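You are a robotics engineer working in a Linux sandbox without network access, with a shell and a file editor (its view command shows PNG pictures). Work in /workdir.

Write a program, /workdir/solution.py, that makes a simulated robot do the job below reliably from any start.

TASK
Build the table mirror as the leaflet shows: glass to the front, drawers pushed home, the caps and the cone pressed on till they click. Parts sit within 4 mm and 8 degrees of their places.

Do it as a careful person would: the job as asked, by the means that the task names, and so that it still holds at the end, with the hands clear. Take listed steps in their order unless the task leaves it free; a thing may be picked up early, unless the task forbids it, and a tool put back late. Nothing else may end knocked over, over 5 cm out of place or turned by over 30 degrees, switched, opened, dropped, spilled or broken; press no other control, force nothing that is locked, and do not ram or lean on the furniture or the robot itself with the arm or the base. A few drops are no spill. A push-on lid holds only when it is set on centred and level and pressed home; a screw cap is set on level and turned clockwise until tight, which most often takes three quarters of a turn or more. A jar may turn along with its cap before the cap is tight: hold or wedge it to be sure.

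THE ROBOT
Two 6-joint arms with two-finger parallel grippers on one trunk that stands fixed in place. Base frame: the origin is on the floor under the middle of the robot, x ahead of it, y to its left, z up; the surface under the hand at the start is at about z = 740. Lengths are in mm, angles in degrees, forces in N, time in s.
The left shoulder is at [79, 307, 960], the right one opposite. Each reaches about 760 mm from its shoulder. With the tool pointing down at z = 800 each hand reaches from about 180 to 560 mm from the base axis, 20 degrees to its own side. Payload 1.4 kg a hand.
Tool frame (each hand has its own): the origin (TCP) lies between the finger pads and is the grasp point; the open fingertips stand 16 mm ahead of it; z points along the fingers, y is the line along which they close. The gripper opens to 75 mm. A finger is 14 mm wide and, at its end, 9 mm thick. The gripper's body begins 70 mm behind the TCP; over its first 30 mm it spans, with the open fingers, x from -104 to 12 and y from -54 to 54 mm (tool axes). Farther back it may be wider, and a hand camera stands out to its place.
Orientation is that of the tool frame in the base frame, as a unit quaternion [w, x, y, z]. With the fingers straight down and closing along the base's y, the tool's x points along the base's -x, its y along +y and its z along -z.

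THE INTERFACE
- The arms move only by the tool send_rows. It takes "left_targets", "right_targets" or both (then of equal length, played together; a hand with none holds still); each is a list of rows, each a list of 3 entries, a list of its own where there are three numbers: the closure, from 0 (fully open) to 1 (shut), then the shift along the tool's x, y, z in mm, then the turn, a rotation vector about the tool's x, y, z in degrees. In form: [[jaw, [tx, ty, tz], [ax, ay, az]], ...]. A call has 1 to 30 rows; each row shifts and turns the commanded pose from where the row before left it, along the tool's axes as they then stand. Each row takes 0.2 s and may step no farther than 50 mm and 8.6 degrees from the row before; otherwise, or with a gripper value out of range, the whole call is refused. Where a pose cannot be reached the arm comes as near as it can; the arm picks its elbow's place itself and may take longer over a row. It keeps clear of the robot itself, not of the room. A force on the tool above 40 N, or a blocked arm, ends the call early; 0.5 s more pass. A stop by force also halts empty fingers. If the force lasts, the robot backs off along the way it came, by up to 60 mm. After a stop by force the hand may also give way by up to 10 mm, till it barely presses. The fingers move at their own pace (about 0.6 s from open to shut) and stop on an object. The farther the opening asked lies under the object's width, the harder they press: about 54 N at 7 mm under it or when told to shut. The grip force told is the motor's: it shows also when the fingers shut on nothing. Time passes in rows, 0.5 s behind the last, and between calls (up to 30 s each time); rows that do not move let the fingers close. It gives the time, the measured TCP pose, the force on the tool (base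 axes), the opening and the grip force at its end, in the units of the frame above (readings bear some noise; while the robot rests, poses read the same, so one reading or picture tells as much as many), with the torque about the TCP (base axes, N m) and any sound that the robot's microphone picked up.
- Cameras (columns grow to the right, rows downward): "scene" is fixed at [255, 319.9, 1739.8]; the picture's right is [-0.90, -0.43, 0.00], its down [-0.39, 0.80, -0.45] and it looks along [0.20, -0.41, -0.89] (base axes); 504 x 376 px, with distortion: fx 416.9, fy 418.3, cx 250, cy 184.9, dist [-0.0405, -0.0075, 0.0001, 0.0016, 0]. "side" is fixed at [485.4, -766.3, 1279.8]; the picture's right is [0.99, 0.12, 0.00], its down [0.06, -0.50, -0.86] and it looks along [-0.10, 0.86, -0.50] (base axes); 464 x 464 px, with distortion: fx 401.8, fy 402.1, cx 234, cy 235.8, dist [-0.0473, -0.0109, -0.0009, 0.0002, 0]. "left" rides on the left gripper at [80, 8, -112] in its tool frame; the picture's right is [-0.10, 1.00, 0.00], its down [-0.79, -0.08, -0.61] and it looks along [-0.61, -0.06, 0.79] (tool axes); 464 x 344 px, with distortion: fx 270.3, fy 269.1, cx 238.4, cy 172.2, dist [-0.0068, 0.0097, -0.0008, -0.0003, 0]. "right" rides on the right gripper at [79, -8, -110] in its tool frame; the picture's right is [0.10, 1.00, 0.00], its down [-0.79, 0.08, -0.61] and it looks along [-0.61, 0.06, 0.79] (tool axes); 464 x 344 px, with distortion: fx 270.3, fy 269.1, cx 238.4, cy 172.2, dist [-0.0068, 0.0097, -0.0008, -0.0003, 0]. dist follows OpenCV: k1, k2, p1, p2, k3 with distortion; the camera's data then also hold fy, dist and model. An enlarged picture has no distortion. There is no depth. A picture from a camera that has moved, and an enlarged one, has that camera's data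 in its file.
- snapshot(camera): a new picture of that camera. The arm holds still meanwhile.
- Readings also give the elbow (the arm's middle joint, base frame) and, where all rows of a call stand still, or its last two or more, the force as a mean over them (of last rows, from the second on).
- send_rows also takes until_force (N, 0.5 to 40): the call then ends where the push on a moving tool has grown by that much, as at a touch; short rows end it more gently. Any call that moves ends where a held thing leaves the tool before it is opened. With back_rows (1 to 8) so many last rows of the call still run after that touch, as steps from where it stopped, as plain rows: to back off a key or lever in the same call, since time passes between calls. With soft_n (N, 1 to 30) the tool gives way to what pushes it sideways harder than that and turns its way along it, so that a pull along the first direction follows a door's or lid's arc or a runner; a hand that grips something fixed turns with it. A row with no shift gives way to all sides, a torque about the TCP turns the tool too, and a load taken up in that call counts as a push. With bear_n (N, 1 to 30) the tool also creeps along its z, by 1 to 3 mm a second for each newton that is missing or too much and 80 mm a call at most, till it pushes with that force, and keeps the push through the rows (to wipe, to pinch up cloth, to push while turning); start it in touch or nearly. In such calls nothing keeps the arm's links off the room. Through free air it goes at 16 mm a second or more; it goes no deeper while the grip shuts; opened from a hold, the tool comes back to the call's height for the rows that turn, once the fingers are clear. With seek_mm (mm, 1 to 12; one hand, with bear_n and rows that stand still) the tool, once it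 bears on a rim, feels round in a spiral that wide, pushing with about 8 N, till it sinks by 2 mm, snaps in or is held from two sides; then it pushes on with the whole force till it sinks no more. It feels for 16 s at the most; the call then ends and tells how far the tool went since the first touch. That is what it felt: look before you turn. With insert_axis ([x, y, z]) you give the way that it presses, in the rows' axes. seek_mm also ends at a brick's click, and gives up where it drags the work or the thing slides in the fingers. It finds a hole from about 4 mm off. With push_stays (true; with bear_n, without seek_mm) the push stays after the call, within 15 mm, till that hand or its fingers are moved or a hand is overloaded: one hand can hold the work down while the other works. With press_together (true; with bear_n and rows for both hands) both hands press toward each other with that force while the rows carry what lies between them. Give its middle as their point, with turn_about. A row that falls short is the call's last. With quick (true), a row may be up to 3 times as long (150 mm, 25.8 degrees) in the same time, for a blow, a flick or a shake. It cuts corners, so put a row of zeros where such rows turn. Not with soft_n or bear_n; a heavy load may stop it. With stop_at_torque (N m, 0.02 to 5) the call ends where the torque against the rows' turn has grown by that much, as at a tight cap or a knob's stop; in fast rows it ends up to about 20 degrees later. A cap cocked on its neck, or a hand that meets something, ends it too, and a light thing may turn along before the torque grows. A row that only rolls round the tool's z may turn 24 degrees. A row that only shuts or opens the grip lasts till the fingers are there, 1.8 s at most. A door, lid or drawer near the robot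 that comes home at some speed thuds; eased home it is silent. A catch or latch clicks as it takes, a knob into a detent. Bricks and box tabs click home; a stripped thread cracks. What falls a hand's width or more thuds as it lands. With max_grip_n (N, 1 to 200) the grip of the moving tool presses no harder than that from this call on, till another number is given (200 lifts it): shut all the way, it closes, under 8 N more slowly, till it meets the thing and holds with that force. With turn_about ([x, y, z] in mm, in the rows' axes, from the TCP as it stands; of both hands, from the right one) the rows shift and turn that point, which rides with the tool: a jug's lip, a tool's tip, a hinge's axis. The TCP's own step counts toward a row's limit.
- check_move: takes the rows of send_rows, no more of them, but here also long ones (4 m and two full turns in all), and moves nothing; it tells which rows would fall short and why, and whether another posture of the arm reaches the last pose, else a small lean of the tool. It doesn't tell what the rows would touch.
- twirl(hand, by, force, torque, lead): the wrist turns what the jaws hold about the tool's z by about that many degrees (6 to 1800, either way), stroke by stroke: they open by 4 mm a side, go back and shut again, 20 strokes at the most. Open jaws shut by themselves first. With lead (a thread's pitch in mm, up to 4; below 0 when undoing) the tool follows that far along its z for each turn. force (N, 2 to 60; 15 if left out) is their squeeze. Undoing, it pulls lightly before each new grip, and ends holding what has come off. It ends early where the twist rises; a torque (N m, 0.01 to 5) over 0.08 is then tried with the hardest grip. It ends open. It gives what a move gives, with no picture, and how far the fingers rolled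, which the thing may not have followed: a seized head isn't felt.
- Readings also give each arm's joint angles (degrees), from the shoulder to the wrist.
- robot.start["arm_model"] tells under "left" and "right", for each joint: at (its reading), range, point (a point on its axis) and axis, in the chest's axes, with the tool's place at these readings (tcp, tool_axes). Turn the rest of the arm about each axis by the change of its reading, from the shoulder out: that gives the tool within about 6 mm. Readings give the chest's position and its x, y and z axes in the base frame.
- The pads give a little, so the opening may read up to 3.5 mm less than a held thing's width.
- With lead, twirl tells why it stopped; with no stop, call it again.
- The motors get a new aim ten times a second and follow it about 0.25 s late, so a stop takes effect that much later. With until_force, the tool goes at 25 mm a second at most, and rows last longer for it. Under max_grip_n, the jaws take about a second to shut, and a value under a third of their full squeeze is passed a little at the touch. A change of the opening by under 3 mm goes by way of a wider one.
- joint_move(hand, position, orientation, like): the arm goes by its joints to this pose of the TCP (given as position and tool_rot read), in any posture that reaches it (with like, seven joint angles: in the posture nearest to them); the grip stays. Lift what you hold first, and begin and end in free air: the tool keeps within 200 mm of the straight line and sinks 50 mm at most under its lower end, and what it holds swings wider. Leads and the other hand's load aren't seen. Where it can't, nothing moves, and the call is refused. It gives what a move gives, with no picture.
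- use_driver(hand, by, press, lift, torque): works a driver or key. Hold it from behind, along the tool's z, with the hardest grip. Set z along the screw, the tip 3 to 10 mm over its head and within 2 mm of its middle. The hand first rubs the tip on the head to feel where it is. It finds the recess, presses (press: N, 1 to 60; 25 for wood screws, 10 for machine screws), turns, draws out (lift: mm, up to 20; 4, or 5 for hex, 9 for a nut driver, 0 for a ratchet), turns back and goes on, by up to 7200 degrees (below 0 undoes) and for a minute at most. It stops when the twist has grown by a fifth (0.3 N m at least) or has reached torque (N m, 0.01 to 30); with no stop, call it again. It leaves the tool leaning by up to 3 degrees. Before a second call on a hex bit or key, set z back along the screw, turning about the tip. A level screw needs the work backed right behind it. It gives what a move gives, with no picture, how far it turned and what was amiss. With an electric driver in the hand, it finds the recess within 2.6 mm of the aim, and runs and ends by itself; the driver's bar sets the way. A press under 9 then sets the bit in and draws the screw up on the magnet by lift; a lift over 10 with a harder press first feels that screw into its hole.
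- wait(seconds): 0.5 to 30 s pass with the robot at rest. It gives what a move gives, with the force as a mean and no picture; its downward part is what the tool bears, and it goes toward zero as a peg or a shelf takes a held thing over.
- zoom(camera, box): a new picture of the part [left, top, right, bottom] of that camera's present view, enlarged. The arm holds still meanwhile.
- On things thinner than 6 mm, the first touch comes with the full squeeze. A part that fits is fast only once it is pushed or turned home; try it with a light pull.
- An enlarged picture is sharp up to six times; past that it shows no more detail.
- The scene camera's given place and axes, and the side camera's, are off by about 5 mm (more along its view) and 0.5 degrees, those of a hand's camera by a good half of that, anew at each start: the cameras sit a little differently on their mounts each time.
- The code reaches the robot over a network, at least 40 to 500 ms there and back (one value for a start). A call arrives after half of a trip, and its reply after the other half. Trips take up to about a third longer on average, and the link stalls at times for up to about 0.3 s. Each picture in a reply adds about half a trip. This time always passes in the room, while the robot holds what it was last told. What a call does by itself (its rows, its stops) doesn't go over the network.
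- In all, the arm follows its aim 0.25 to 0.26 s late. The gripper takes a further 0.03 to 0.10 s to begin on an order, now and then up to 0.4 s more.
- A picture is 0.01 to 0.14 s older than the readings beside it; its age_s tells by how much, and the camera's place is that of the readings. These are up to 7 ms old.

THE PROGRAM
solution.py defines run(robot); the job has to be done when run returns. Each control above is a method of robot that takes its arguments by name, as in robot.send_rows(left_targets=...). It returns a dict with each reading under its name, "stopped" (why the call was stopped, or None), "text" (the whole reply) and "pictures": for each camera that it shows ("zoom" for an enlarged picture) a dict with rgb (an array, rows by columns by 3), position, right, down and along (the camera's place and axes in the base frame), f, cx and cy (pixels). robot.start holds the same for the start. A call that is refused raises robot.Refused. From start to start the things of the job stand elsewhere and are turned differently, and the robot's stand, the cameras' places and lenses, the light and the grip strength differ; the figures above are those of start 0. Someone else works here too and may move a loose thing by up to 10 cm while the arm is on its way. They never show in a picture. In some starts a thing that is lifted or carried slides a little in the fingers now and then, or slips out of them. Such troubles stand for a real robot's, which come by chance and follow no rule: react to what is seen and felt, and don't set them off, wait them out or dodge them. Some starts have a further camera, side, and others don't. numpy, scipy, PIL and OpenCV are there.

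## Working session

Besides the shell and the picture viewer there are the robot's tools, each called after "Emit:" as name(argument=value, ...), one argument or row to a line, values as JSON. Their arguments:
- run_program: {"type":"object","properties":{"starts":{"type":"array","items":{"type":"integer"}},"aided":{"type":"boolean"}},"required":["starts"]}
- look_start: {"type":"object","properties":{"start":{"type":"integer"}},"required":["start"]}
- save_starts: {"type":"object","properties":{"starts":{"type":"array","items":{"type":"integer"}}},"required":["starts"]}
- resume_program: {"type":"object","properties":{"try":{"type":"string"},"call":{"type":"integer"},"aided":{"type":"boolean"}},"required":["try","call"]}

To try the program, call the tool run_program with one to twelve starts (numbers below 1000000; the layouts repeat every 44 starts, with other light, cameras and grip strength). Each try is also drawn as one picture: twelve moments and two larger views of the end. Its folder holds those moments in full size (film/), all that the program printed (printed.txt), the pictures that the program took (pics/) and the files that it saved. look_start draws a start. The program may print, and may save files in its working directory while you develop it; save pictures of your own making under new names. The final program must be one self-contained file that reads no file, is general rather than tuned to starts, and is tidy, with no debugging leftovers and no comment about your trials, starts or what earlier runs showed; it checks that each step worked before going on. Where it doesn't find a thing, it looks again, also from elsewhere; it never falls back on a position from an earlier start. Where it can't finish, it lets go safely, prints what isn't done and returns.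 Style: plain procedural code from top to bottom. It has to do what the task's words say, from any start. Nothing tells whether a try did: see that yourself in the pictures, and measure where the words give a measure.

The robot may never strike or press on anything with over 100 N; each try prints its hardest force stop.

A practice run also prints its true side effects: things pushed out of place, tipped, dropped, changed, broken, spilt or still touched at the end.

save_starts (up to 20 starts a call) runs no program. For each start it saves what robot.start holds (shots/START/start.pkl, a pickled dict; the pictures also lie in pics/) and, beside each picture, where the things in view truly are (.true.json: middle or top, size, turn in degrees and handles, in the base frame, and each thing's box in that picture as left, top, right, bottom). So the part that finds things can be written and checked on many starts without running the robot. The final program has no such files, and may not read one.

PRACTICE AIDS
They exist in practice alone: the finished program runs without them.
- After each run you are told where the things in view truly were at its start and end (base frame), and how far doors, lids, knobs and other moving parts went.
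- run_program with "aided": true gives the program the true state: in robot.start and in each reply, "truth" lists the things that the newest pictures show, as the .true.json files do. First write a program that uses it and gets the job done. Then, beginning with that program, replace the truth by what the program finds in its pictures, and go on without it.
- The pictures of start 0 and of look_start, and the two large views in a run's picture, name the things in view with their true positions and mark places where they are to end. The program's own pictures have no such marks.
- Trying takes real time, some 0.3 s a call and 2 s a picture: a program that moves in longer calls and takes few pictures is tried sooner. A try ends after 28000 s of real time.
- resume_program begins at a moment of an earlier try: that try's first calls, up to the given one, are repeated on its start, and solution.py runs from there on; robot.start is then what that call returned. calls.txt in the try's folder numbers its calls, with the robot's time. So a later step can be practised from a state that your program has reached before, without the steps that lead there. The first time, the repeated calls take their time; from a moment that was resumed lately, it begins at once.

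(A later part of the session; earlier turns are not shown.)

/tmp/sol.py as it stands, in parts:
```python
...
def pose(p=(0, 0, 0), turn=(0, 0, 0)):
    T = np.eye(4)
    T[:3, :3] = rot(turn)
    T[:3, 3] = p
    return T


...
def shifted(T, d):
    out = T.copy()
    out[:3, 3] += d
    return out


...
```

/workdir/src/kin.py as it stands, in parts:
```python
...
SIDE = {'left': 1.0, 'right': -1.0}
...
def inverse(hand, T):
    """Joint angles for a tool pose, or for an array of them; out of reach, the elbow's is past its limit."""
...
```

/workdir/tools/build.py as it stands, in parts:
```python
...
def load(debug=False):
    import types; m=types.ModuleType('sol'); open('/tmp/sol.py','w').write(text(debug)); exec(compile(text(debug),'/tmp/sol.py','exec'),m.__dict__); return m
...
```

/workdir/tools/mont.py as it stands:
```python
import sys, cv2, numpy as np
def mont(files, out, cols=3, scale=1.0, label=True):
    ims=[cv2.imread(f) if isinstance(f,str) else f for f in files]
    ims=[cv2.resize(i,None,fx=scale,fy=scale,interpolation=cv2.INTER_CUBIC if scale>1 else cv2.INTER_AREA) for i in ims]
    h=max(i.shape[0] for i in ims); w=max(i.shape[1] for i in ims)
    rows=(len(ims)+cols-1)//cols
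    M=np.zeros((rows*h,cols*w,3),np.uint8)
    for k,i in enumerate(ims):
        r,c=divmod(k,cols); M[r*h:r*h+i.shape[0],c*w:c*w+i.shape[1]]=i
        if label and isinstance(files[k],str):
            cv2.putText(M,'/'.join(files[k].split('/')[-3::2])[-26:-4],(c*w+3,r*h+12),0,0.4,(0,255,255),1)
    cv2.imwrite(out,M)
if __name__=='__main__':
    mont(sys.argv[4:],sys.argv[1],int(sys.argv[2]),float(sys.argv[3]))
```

```bash
cd /workdir && cat > tools/log.sh <<'E'
#!/bin/sh
# log.sh RUNDIR FROMPATTERN [N] : the debug log from a pattern on, without one-row trims
sed -n "/$2/,\$p" runs/$1/debug.txt | grep -v "^\[[0-9]*\]   . 1 d[^{]*gap [0-9.]* $" | sed 's/  */ /g; s/\[ /[/g' | cut -c1-${4:-200} | head -${3:-60}
E
chmod +x tools/log.sh; tools/log.sh 012_start5 "TAKE green" 45; echo; tools/log.sh 012_start0 "TAKE chest" 8;  tools/log.sh 012_start0 "TAKE purple" 90
```

```text
[40] TAKE green drawer left pitch 0 w 58 cost 2.3 t=86
[41] l 19 d[-129.6 -42.7 41.8] p[288.1 282.3 843.6] F[-0.6 0. 0.1] gap 75.2 
[43] LOOK left ['green drawer'] -> ['green drawer'] fix [1.8 -0.8 -0.4 -0.3 -0.3 0.2] match 939/1200 0.59(0.78,0.66,178) 2.7s
[43] green drawer moved [0.2 -0.9 0.6 -0.1 -0.4 0.2] inchest [-244.7 -156.8 -2.2] r[0.2 -0.7 0.2] err [-1.5 -0.4 1. ] ttilt 0
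[45] l 9 d[0.3 -1.3 -70.5] {'until_force': 18} p[284.5 281.8 774.3] F[-0.5 -0.2 -0.7] gap 75.2 
[46] LOOK left ['green drawer'] -> ['green drawer'] fix [0.2 0.7 0. 0.2 0. 0. ] match 409/505 0.53(0.77,0.55,189) 1.6s
[46] green drawer moved [-0.5 0.3 -0.1 0. -0. -0. ] inchest [-245. -157.2 -2.3] r[0.2 -0.7 0.1] err [-1.8 -0.8 0.9] ttilt 0
[47] l 2 d[-0.8 0.2 -5.9] p[283.8 282.9 769.2] F[0. -0.1 -0.3] gap 75.2 
[49] l 1 d[0. 0. 0.] {'max_grip_n': 40} p[283.6 281.7 768.1] F[-0.6 0.5 -0.4] gap 57.3 
[50] l 3 d[0.2 0.3 20.3] p[282.3 282.2 787.4] F[1.3 -0.4 -1.5] gap 57.3 
[50] LINE_UP t=99
[51] l 14 d[66.7 -189. 79.7] p[349.1 91.8 867.8] F[-1.2 0.9 -0.3] gap 57.3 
[53] LOOK left ['chest'] -> ['chest'] fix [-0.5 -0.2 -1. 0.1 0. -0.1] match 438/602 0.65(0.72,0.87,166) 0.44(0.83,0.34,363) 0.45(0.83,0.34,366) 3.6s
[53] chest moved [-1. -0.3 0.2 -0.4 -0.1 0.2] est [426.2 36.3 784.9] y-91.4 t0.3 true [430.0, 37.0, 785.0] y-91.0 t0
[53] held green drawer slid [-0.6 -0.1 0.1 0. 0.5 0.1] inchest [-64.3 -83.5 98.8] r[-0.1 0.1 -0.5] err [-1.6 -0.6 1. ] ttilt 1
[54] l 2 d[-2.5 -0.8 -8.1] p[348. 90.8 859. ] F[0.4 0.6 -0.4] gap 57.3 
[58] l 8 d[-63.2 0.4 -76. ] p[284.1 91.5 784.4] F[0.4 -0.3 -0.4] gap 57.3 
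[63] l 13 d[63.3 0.4 -2.1] {'until_force': 14} p[338.8 94.3 785.7] F[-2.5 1.6 -0.1] gap 57.3 
[63] LET_GO t=121
[65] l 9 d[-0.3 -0.2 76.1] p[346.2 90.9 859.3] F[0.2 0.3 -1.2] gap 68.4 
[67] LOOK left ['green drawer', 'chest'] -> ['chest'] fix [-0.6 0.1 -0.1 0.1 0.1 -0. ] match 887/1423 0.29(0.38,0.66,134) 0.54(0.64,0.76,275) 3.0s
[67] chest moved [8.1 -0.7 0.4 -0.3 -0.1 -3.1] est [434.3 36. 785.2] y-94.5 t0.3 true [439.0, 36.0, 785.0] y-94.0 t0
[68] l 11 d[-5.4 10.6 -70.4] p[322.6 104.2 801.2] F[-5.9 7. 29.1] gap 0.0 
[70] LOOK left ['green drawer', 'chest'] -> ['chest'] fix [2.4 1. 2.4 -0. -0.4 0.2] match 658/1117 0.17(0.25,0.50,100) 0.56(0.62,0.88,167) 3.7s
[70] chest moved [-2.2 -0.1 0.5 0.1 -0.7 -0.4] est [432.2 35.9 785.8] y-94.9 t1.0 true [438.0, 36.0, 787.0] y-94.0 t2
[71] l 2 d[-1.3 -5.4 -11. ] p[325. 104.2 803.1] F[-5.9 3.2 22.5] gap 0.0 {'stopped': 'stopped in row 2 (left hand): the force on the tool passed its limit at 50 N (the readings are from after the stop
[71] TROUBLE the left arm was stopped: stopped in row 2 (left hand): the force on the tool passed its limit at 50 N (the readings are from after the stop); the commanded pose is now the measured one
[71] RECOVER t=136
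[72] l 6 d[0.7 -0.2 50.1] p[322.8 105.6 846.9] F[-0.5 0.4 -2.1] gap 0.0 {'stops so far': '1, the hardest at 50 N'}
[72] SURVEY t=137
[73] l 27 d[-208.8 118.4 203.7] p[155.4 363.2 999.3] F[-0.1 0.3 0.3] gap 0.0 {'stops so far': '1, the hardest at 50 N'}
[78] STOCK missing [] chest est [437.4 35.1 785.8] y-94.7 t1.0 true [440.0, 35.0, 785.0] y-94.0 t0
[78] FIT_DRAWER green drawer t=145
[78] FETCH green drawer t=145
[78] TAKE green drawer left pitch 6 w 58 cost 1.4 t=146
[79] l 15 d[73.5 -310.8 -137. ] p[326.9 92.1 856.8] F[-1.8 1.3 -0.9] gap 74.9 {'stops so far': '1, the hardest at 50 N'}
[81] LOOK left ['green drawer'] -> [] fix [-1.1 -0.7 -1. -0. 0.3 0.2] match 643/1191 0.30(0.46,0.51,138) 3.1s
[81] TROUBLE the green drawer is not where it was
[81] RECOVER t=151
[82] l 6 d[0.1 0.1 50.1] p[327.4 91.4 906. ] F[-0.2 -0.4 -1.3] gap 74.9 {'stops so far': '1, the hardest at 50 N'}
[82] SURVEY t=152
[83] l 14 d[-248.4 190.7 107.7] p[154.4 366.1 998.9] F[1.3 0. 0.2] gap 74.9 {'stops so far': '1, the hardest at 50 N'}
[88] STOCK missing [] chest est [437.4 35.1 785.8] y-94.7 t0.9 true [440.0, 35.0, 785.0] y-94.0 t0
[88] FIT_DRAWER green drawer t=159
[88] FETCH green drawer t=159

[51] TAKE chest right pitch 12 w 22.4 cost 4.2 t=101
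[52] r 30 d[143.3 81.9 -22.3] p[501.5 -154.9 890.8] F[0.3 -0.5 -0.5] gap 42.0 
[53] r 10 d[32.5 22.2 -25.8] p[536.5 -133.7 864.2] F[-4.4 -1.7 -0.1] gap 42.0 
[55] LOOK right ['chest'] -> [] fix [0.7 -2.9 -3.8 -0.3 -0.3 0. ] match 574/1100 0.08(0.22,0.08,243) 2.6s
[55] TROUBLE the chest is not where it was
[55] RECOVER t=108
[56] r 6 d[-9.3 -3.5 50. ] p[525.2 -137.9 911.3] F[-0.3 0.5 -0.7] gap 42.0 
[56] SURVEY t=109
[87] TAKE purple drawer left pitch 30 w 58 cost 0.1 t=172
[88] l 23 d[86.1 -302.3 -173.9] p[337.5 106.5 820.1] F[-0.7 0.8 0.9] gap 74.6 
[90] LOOK left ['purple drawer'] -> ['purple drawer'] fix [0.3 2.3 0.4 -0.2 0. 0.2] match 955/1213 0.64(0.72,0.85,151) 2.8s
[90] purple drawer moved [0.2 -0. 0.6 0.7 -0.6 0. ] inchest [-84.3 -183.9 -1.6] r[0.9 -0.3 40.1] err [-1.2 0.7 -0.5] ttilt 0
[92] l 8 d[30.7 -0.4 -51.8] {'until_force': 18} p[372.8 103.6 767.4] F[-1.2 0.2 0. ] gap 74.6 
[93] LOOK left ['purple drawer'] -> ['purple drawer'] fix [-0.5 -1.1 0.4 -0. -0.1 -0.3] match 560/695 0.59(0.68,0.80,195) 1.5s
[93] purple drawer moved [-0. -0.3 -0.6 0.1 1. -0.1] inchest [-84. -184. -1.5] r[-0.1 -0.6 40. ] err [-0.9 0.8 -1.1] ttilt 0
[94] l 2 d[0.5 -1.2 -5.4] p[373.5 101. 761.5] F[-0.9 1.2 1.2] gap 74.6 
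[96] l 1 d[0. 0. 0.] {'max_grip_n': 40} p[373.1 102.8 761.7] F[-1. -0.7 0. ] gap 57.7 
[97] l 3 d[0.2 -0.2 20.4] p[371.5 103.4 780.8] F[0.9 -0.1 -0.9] gap 57.7 
[97] LINE_UP t=185
[98] l 8 d[-110. -102. -1.4] p[307.1 -36.9 780.9] F[-0.8 1.7 0.6] gap 57.7 
[100] LOOK left ['chest'] -> ['chest'] fix [0.1 1.8 -1.5 0.5 0.1 0.1] match 529/643 0.59(0.73,0.74,146) 0.65(0.85,0.66,509) 0.65(0.85,0.66,510) 4.1s
[100] chest moved [0.2 -0.3 -0.6 -0.3 -0.3 0. ] est [451.6 -85.7 785.6] y-129.3 t0.2 true [450.0, -86.0, 785.0] y-129.0 t0
[100] held purple drawer slid [-0.5 -0.1 -1.6 -0.2 0. 0.1] inchest [63.3 -154.2 19.3] r[-0.8 0.6 0.5] err [-0.7 -2.1 0.6] ttilt 1
[101] l 2 d[4.2 -4.5 -4.3] p[311.3 -39.9 775.5] F[0.4 0.6 -0.3] gap 57.7 
[106] LOOK left ['chest'] -> ['chest'] fix [-0.4 -0.2 -0.3 0.1 0. -0.1] match 516/628 0.58(0.75,0.68,160) 0.63(0.84,0.64,500) 0.63(0.84,0.64,498) 3.9s
[106] chest moved [0.1 0.1 -0.1 -0. -0. -0. ] est [451.8 -85.6 785.5] y-129.3 t0.2 true [450.0, -86.0, 785.0] y-129.0 t0
[106] held purple drawer slid [0.1 0. -0.2 -0. 0. -0. ] inchest [64.1 -149.3 14.4] r[-0.2 0.1 0. ] err [-0.9 -2.1 1.1] ttilt 1
[111] l 13 d[48.1 -40.5 0.1] {'until_force': 14} p[357.2 -78.3 776.1] F[-2.4 1.8 -0.1] gap 57.7 
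[111] LET_GO t=210
[113] l 8 d[-25.6 23.4 56.4] p[334.7 -58.6 833.6] F[1.5 -0.2 0.3] gap 67.5 
[115] LOOK left ['purple drawer', 'chest'] -> ['purple drawer', 'chest'] fix [1. 0.6 -0.2 -0. 0.1 0.2] match 1156/1466 0.61(0.75,0.73,116) 0.69(0.75,0.87,320) 3.4s
[115] purple drawer moved [-0.1 -0.3 -0.7 -0.5 -1. 0.2] inchest [64.3 -89.1 13. ] r[0.5 -0. 0.2] err [-0.5 -1.2 1.2] ttilt 0
[115] chest moved [-0. -0.1 0.1 -0. -0.1 -0. ] est [451.8 -85.7 785.6] y-129.3 t0.3 true [450.0, -86.0, 785.0] y-129.0 t0
[116] l 3 d[-15.8 11.1 -52. ] p[317.7 -47.5 783.5] F[0.6 -0.9 0.1] gap 31.7 
[118] LOOK left ['purple drawer', 'chest'] -> ['purple drawer', 'chest'] fix [0.2 0.1 0.3 -0. -0.1 -0. ] match 429/775 0.34(0.59,0.38,53) 0.56(0.72,0.69,228) 2.9s
[118] purple drawer moved [0.2 -0.4 0. 0. -0. 0.1] inchest [64.5 -88.7 13. ] r[0.5 0. 0.3] err [-0.3 -0.8 1.3] ttilt 0
[118] chest moved [0.1 -0. -0. -0. 0. 0. ] est [451.8 -85.7 785.5] y-129.3 t0.3 true [450.0, -86.0, 785.0] y-129.0 t0
[123] l 7 d[25.8 -21.5 0.5] {'until_force': 14} p[351.5 -75. 781.7] F[-1.3 0. 1.1] gap 0.2 
[125] LOOK left ['purple drawer', 'chest'] -> ['chest'] fix [-1.2 -1.2 0.1 -0. -0. -0.2] match 397/597 0.04(0.08,0.23,121) 0.68(0.78,0.81,246) 1.7s
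[125] chest moved [0.2 0.4 -0.1 0. -0. 0.1] est [452. -85.3 785.5] y-129.1 t0.3 true [450.0, -86.0, 785.0] y-129.0 t0
[126] l 3 d[4.5 -1.1 -0.7] p[355.7 -78. 781.4] F[-1. 0.9 1.1] gap 0.2 
[127] LOOK left ['purple drawer', 'chest'] -> ['chest'] fix [-0.2 0.3 -0.4 0.1 0. -0. ] match 406/605 0.04(0.10,0.20,124) 0.65(0.78,0.75,248) 1.6s
[127] chest moved [0.1 0.2 -0. 0. -0. 0. ] est [452.2 -85.2 785.4] y-129.1 t0.3 true [450.0, -86.0, 785.0] y-129.0 t0
[128] l 3 d[4.4 -2. 0.2] p[357.6 -78.3 780.3] F[-0.9 1.5 0.6] gap 0.2 
[129] LOOK left ['purple drawer', 'chest'] -> ['chest'] fix [-0.2 -0.1 -0. -0. 0. -0. ] match 401/609 0.03(0.08,0.14,126) 0.68(0.78,0.82,248) 1.7s
[129] chest moved [0.1 0. -0. 0. -0. 0. ] est [452.3 -85.1 785.4] y-129.1 t0.3 true [450.0, -86.0, 785.0] y-129.0 t0
[130] l 4 d[5.9 -4.2 1.3] p[359.7 -79.4 780.2] F[-2.9 2.9 1.3] gap 0.2 
[131] LOOK left ['purple drawer', 'chest'] -> ['chest'] fix [-0.3 0.1 -0.3 0. 0. -0. ] match 407/616 0.04(0.09,0.16,129) 0.67(0.77,0.83,251) 1.6s
[131] chest moved [0.5 -0.8 -0.1 0. -0. 0.5] est [452.8 -85.9 785.3] y-128.5 t0.3 true [451.0, -87.0, 785.0] y-128.0 t0
[132] l 6 d[7.7 -7.4 1.8] p[367.8 -87. 782.3] F[-4.4 3.4 0.1] gap 0.2 
[133] LOOK left ['purple drawer', 'chest'] -> ['chest'] fix [0.1 0.1 -0.1 -0. 0. 0. ] match 405/677 0.02(0.04,0.14,166) 0.67(0.75,0.83,266) 1.6s
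[133] chest moved [4.6 -6.3 -0.6 -0.1 0.1 4.6] est [456.9 -92.6 784.8] y-123.9 t0.3 true [455.0, -94.0, 785.0] y-124.0 t0
[134] l 3 d[-33. 9.2 -1.6] p[342. -78.1 781.4] F[1.4 -1.9 0. ] gap 0.2 
[136] LOOK left ['purple drawer', 'chest'] -> ['chest'] fix [1.8 1.4 -0.2 0. -0. 0.3] match 578/1079 0.04(0.11,0.06,100) 0.61(0.77,0.70,233) 2.9s
[136] chest moved [0.1 -0.1 0.1 -0. 0. 0.1] est [457. -92.7 784.9] y-123.8 t0.3 true [455.0, -94.0, 785.0] y-124.0 t0
[136] FIT_DRAWER green drawer t=251
[136] FETCH green drawer t=251
[136] TAKE green drawer left pitch 30 w 58 cost 0.1 t=251
[137] l 15 d[-86.4 247.3 41.8] p[336.7 186.7 819.9] F[1.5 -1.4 -0.5] gap 74.9 
[139] LOOK left ['green drawer'] -> ['green drawer'] fix [1.8 -1.9 1.7 -0.4 -0.4 -0.1] match 877/1082 0.60(0.76,0.69,151) 2.7s
[139] green drawer moved [0.2 0.1 0.2 -0. -0.4 0. ] inchest [-179.3 -235.6 1.8] r[0.2 0.4 34.6] err [-0.5 0. 0.4] ttilt 0
[141] l 8 d[29.2 -0.2 -53. ] {'until_force': 18} p[366.4 189.1 766.1] F[-0.8 0.3 1.9] gap 74.9 
[142] LOOK left ['green drawer'] -> ['green drawer'] fix [0.1 -0.5 0.7 0.1 -0.2 -0.1] match 392/500 0.41(0.63,0.50,192) 1.6s
[142] green drawer moved [0.6 0.2 -0.7 0. 1.1 0.4] inchest [-179.4 -235.3 1.8] r[-0.8 0.1 35.1] err [-1. 0.4 -0.2] ttilt 0
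[143] l 2 d[3.9 1.2 -5.9] p[370.8 190.9 761.4] F[-0.8 -0.3 0.8] gap 74.9 
[146] l 1 d[0. 0. 0.] {'max_grip_n': 40} p[370.5 190.6 759.8] F[0.7 -0.6 -0.1] gap 58.0 
[147] l 3 d[0. -0.2 20.6] p[368.5 191.4 779.1] F[-0.2 0.5 -1.6] gap 58.0 
[147] LINE_UP t=269
[148] l 8 d[-40.3 -136.9 -2.2] p[378.3 47.1 775.8] F[-0.9 1.1 -0.2] gap 58.0 
[150] LOOK left ['chest'] -> [] fix [0.2 1.9 -1.1 0.2 0.1 0.2] match 581/851 0.22(0.38,0.40,218) 0.51(0.77,0.52,502) 0.73(0.74,0.99,323) 4.3s
[150] held green drawer slid [2.8 -0.1 2.4 -0.2 15.6 0.2] inchest [-67.1 -159.1 15.8] r[-15.8 0. 0.4] err [0.4 -2. -11.8] ttilt 1
[150] TROUBLE the place for the green drawer is not where it was
[150] END t=276 cpu=57
```

```bash
cd /workdir && python3 tools/mont.py v/a.png 2 0.9 runs/012_start5/dbg/00{53,67}.jpg runs/012_start0/dbg/0{055,106,136,150}.jpg
```

```text
(no output)
```

View /workdir/v/a.png

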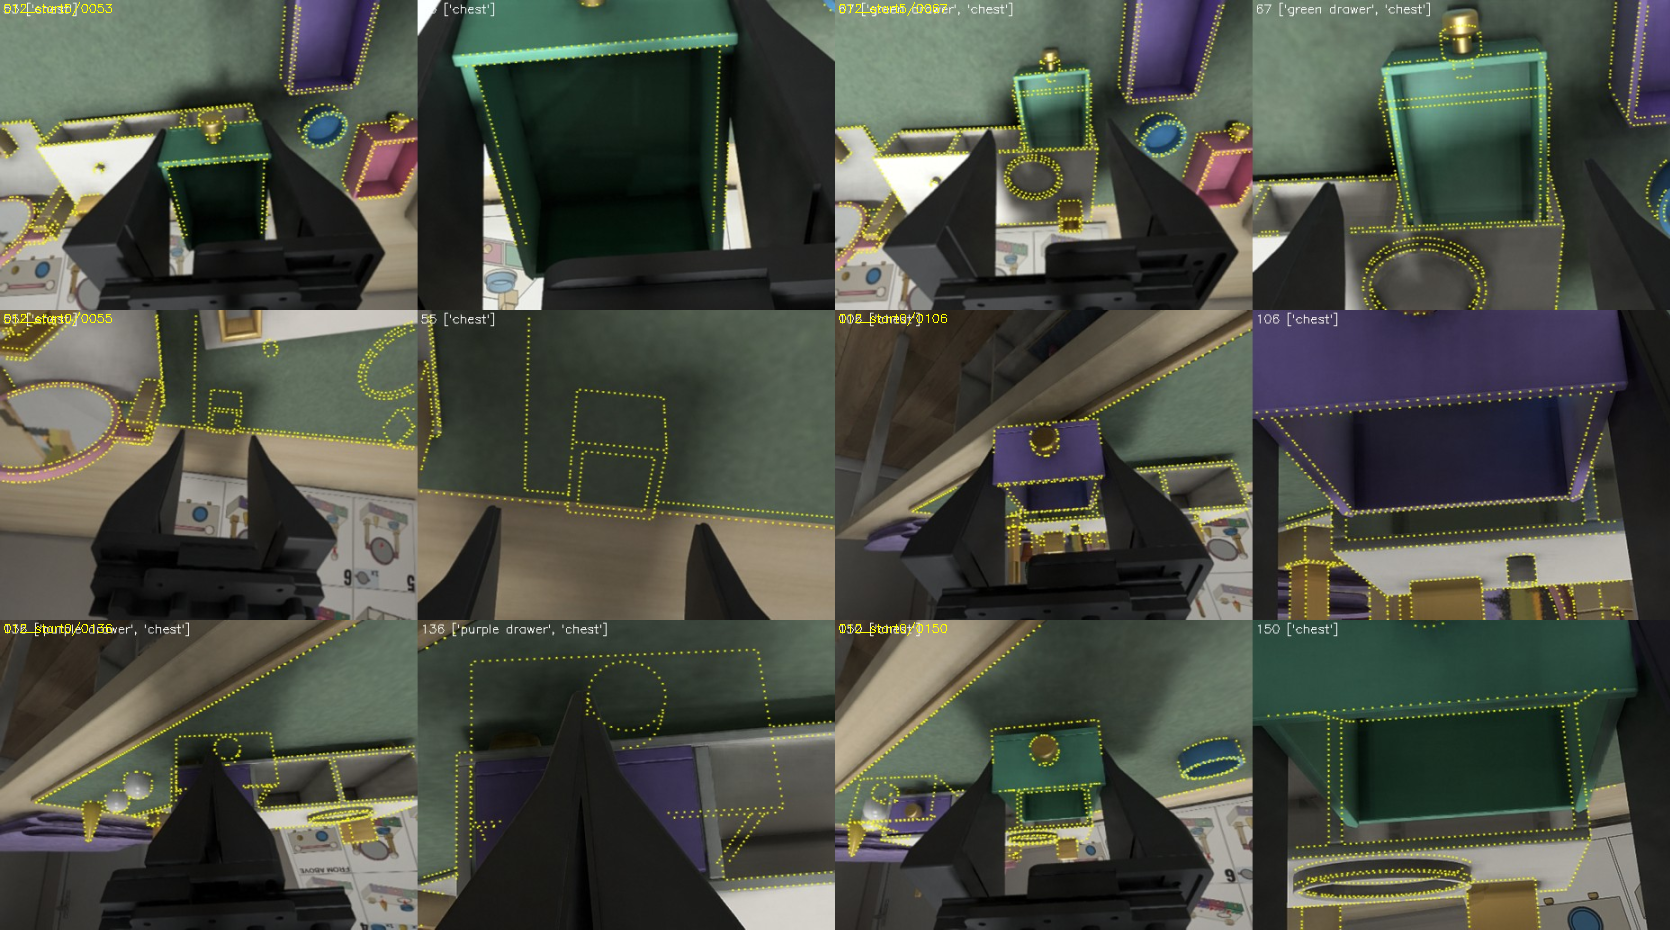

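```bash
cd /workdir && cat > tools/joints.py <<'E'
import sys,pickle; sys.path.insert(0,'/workdir/src')
from kin import *
np.set_printoptions(precision=2,suppress=True,linewidth=200)
def read(r,h):
    w,x,y,z=r[h+'_tool_rot']; T=shifted(np.eye(4),r[h+'_position']); T[:3,:3]=Rotation.from_quat([x,y,z,w]).as_matrix(); return T
def track(d):
    f=open(d+'/replies.pkl','rb'); st=pickle.load(f); n=0
    C={h:read(st,h) for h in SIDE}; out={h:[] for h in SIDE}
    while True:
        try: c,k,r=pickle.load(f)
        except EOFError: return out
        n+=1
        if c!='send_rows': continue
        h='left' if 'left_targets' in k else 'right'
        path=[inverse(h,C[h])]
        for j,t,a in k[h+'_targets']:
            C[h]=C[h]@pose(t,a); path.append(inverse(h,C[h]))
        if r['stopped'] or 'out of reach' in r['text']: C[h]=read(r,h)
        out[h].append((n,np.array(path),inverse(h,read(r,h)),np.delete(r[h+'_joint angles'],2),r))
if __name__=='__main__':
    o=track(sys.argv[1])[sys.argv[2]]
    for n,path,q,qr,r in o[:int(sys.argv[3])]:
        print(n,len(path)-1,'dcmd',path[-1]-path[max(0,len(path)-4)],'lag',path[-1]-q,'rd',(qr-q).round(1))
E
python3 tools/joints.py runs/012_start5 left 42
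```

```text
4 23 dcmd [-10.22  -5.24   4.57   0.71   0.03  -5.63] lag [ 0.21 -0.12  0.19  0.08 -0.07  0.41] rd [ 0.1 -0.   0.   0.   0.   0.1]
11 11 dcmd [ 8.02  9.24 -4.   -6.81  0.03 -5.61] lag [-0.2   0.1  -0.47  0.2  -0.02 -0.49] rd [-0.  -0.1 -0.  -0.   0.  -0. ]
15 9 dcmd [ 5.59  2.11 -2.63 -0.38 -1.11 -8.94] lag [ 0.19  0.36 -0.5   0.28  0.12  0.03] rd [ 0.   0.1 -0.   0.   0.1  0.1]
19 16 dcmd [-0.42 -2.71  2.47  1.17  1.09 13.66] lag [-0.23  0.26 -0.22  0.09 -0.05 -0.14] rd [-0.1  0.  -0.1  0.  -0.  -0.1]
21 7 dcmd [ 4.64 12.41 -3.42 -9.93  2.28  2.4 ] lag [-0.16  0.11 -0.2  -0.05  0.07 -0.13] rd [-0.   0.  -0.   0.  -0.  -0.1]
24 6 dcmd [-0.54  3.47  0.69 -4.45  0.2  -0.64] lag [-0.21  0.54 -0.58  0.38  0.06 -0.15] rd [ 0.   0.  -0.1  0.2  0.1 -0. ]
26 2 dcmd [-0.47  1.32 -0.04 -0.88 -0.03 -0.33] lag [-0.15  0.42 -0.38  0.2   0.06 -0.12] rd [ 0.   0.  -0.  -0.  -0.  -0.1]
27 1 dcmd [0. 0. 0. 0. 0. 0.] lag [-0.21  0.37 -0.46  0.33  0.06 -0.07] rd [-0.   0.1 -0.1  0.1 -0.   0.1]
28 3 dcmd [ 0.   -3.25 -1.07  4.23 -0.01  0.09] lag [-0.05  0.09 -0.37  0.45  0.07  0.07] rd [ 0.   0.1 -0.2  0.2  0.   0. ]
29 28 dcmd [ -0.01   5.72   4.35 -10.06  -0.    -0.01] lag [-0.16 -0.05  0.37 -0.38 -0.04 -0.4 ] rd [ 0.   0.  -0.1  0.1  0.1 -0. ]
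32 2 dcmd [-0.73  0.37  2.01 -3.   -0.19 -0.93] lag [-0.3   0.03  0.15 -0.1  -0.12 -0.42] rd [ 0.  -0.  -0.   0.1  0.1 -0. ]
33 1 dcmd [-0.14  0.06 -0.2   0.28 -0.07 -0.02] lag [-0.46  0.03  0.07  0.03 -0.26 -0.44] rd [-0.  -0.1  0.1 -0.1  0.  -0. ]
34 1 dcmd [-0.15  0.   -0.08  0.13 -0.13 -0.01] lag [-0.18  0.06  0.2  -0.23  0.01 -0.19] rd [ 0.  0. -0.  0.  0.  0.]
35 1 dcmd [ 0.28  0.02  0.13 -0.27  0.26  0.25] lag [-0.24 -0.05  0.17 -0.15 -0.18 -0.26] rd [-0.  -0.1  0.1 -0.1  0.1  0. ]
36 4 dcmd [-0.04  1.56  0.58 -2.19 -0.14 -0.05] lag [-0.32  0.21  0.21 -0.4  -0.32 -0.36] rd [ 0.1 -0.   0.2 -0.1  0.  -0. ]
37 1 dcmd [0. 0. 0. 0. 0. 0.] lag [-0.29  0.21  0.13 -0.32 -0.32 -0.34] rd [-0.  -0.   0.1 -0.1  0.  -0. ]
38 6 dcmd [-0.76 -3.09 -1.58  4.82 -0.04 -0.77] lag [-0.4  -0.14  0.02  0.11 -0.39 -0.6 ] rd [-0. -0.  0. -0.  0. -0.]
41 19 dcmd [-3.34 -3.58  3.15  1.92  1.48 10.76] lag [-0.36 -0.03 -0.03  0.29  0.24  0.  ] rd [ 0.   0.1 -0.1  0.1  0.1  0.1]
44 1 dcmd [ 0.43 -0.73  0.57  0.36  0.78  1.05] lag [-0.17 -0.21  0.26 -0.08  0.07  0.05] rd [-0.   0.   0.1 -0.   0.  -0. ]
45 9 dcmd [ 0.05  4.52  1.76 -6.37 -0.06 -0.  ] lag [-0.28 -0.17  0.22 -0.01  0.1  -0.22] rd [-0.1 -0.   0.1 -0.1  0.  -0. ]
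47 2 dcmd [-0.07  1.11  0.51 -1.61 -0.1  -0.27] lag [-0.15  0.01  0.24 -0.2   0.02 -0.05] rd [ 0.  0. -0.  0.  0.  0.]
48 1 dcmd [ 0.13  0.18  0.03 -0.19 -0.07  0.17] lag [-0.17  0.16  0.13 -0.21 -0.06  0.07] rd [-0. -0.  0.  0.  0. -0.]
49 1 dcmd [0. 0. 0. 0. 0. 0.] lag [-0.3  -0.11  0.3  -0.22 -0.07 -0.06] rd [-0.  0.  0.  0.  0. -0.]
50 3 dcmd [-0.15 -4.19 -1.24  5.34 -0.09 -0.  ] lag [-0.36 -0.25  0.07 -0.07 -0.15  0.03] rd [ 0.  -0.   0.   0.   0.  -0.1]
51 14 dcmd [  4.39   6.96 -10.17   3.35   0.08   4.4 ] lag [-0.24  0.4  -0.19  0.19 -0.01  0.18] rd [ 0. -0.  0. -0. -0. -0.]
54 2 dcmd [ 0.21  0.14  1.76 -2.03 -0.06  0.72] lag [-0.12 -0.29  0.64 -0.38  0.08  0.23] rd [ 0.1 -0.   0.1 -0.1  0.1 -0. ]
55 1 dcmd [ 0.12 -0.68  0.82 -0.56  0.09  0.05] lag [-0.03 -0.3   0.43 -0.42  0.2   0.02] rd [ 0.  -0.1  0.1 -0.   0.   0. ]
56 1 dcmd [ 0.09 -0.02 -0.2  -0.04  0.12 -0.21] lag [-0.27 -0.19  0.23 -0.16 -0.07 -0.17] rd [-0.  -0.  -0.   0.1 -0.1 -0. ]
57 1 dcmd [-0.25  0.12 -0.21  0.26 -0.28 -0.19] lag [-0.32 -0.08  0.17 -0.14 -0.29 -0.39] rd [-0.   0.   0.  -0.1 -0.  -0.1]
58 8 dcmd [  0.05   7.61   4.76 -12.37   0.     0.05] lag [-0.26  0.04  0.19 -0.14 -0.3  -0.29] rd [-0.1 -0.   0.  -0.  -0.  -0. ]
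59 1 dcmd [ 0.06  0.14  0.    0.03 -0.03  0.1 ] lag [-0.21  0.19  0.17 -0.1  -0.33 -0.19] rd [-0.1 -0.   0.  -0.  -0.  -0. ]
60 1 dcmd [ 0.05  0.15 -0.02  0.03 -0.03  0.09] lag [ 0.    0.01  0.25 -0.31 -0.01  0.06] rd [ 0.   0.1 -0.1  0.  -0.1  0. ]
61 1 dcmd [ 0.22 -0.18  0.08 -0.21  0.32  0.26] lag [-0.2   0.03 -0.07  0.06  0.01  0.02] rd [-0.  -0.  -0.1  0.   0.   0. ]
62 1 dcmd [-0.2   0.02 -0.32  0.37  0.03 -0.04] lag [-0.26  0.01 -0.04  0.06 -0.05 -0.1 ] rd [ 0.   0.  -0.  -0.1 -0.1 -0. ]
63 13 dcmd [-1.2   2.09 -3.63  1.53 -0.02 -1.21] lag [-0.27  0.13  0.01 -1.98  0.76  0.16] rd [-0.1  0.  -0.  -0.1 -0.1  0. ]
64 1 dcmd [0. 0. 0. 0. 0. 0.] lag [-0.33  0.13  0.01 -1.99  0.5   0.1 ] rd [-0.   0.  -0.  -0.1 -0.  -0. ]
65 9 dcmd [-0.01 -2.28 -2.79  5.06 -0.08 -0.01] lag [-0.31 -0.24  0.23 -0.12  0.03 -0.11] rd [ 0.  -0.1  0.1 -0.1  0.   0.1]
68 11 dcmd [  0.42  -1.75  10.54 -15.08  -3.28 -12.21] lag [-0.16  1.4   0.42 -1.3  -2.03 -0.32] rd [ 0.   0.  -0.1  0.  -0.1 -0.1]
71 2 dcmd [ 0.06  2.81 -0.3  -2.   -2.01 -0.89] lag [ 0.04  4.26  0.68 -3.88 -4.17 -0.83] rd [-0.1 -0.1  0.1 -0.1 -0.1 -0.1]
72 6 dcmd [-0.01 -3.8  -2.81  6.61 -0.   -0.01] lag [ 0.08 -0.67 -0.78  0.9   0.24 -0.01] rd [-0.   0.1 -0.1  0.1 -0.  -0.1]
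73 27 dcmd [-13.01   1.58  -0.22   1.54   1.8   -3.96] lag [-0.78 -0.19 -0.37  0.44 -0.14 -0.56] rd [ 0.1  0.  -0.  -0.   0.   0.1]
79 15 dcmd [  5.56  13.49 -10.65  -3.99   1.04  -2.3 ] lag [-0.14 -0.24 -0.85  0.62  0.25 -0.29] rd [-0.1  0.  -0.1  0.1 -0.1  0. ]
```

```bash
cd /workdir && wc -l src/* && ls tools runs
```

```text
      0 src/__pycache__
    282 src/cell.py
    150 src/debug.py
     63 src/dev0.py
     33 src/dev1.py
    150 src/find.py
     70 src/geo.py
     10 src/head.txt
    324 src/job.py
     56 src/kin.py
    178 src/move.py
    127 src/parts.py
    231 src/plan.py
    337 src/see.py
    131 src/shape.py
   2142 totalwc: src/__pycache__: Is a directory
```

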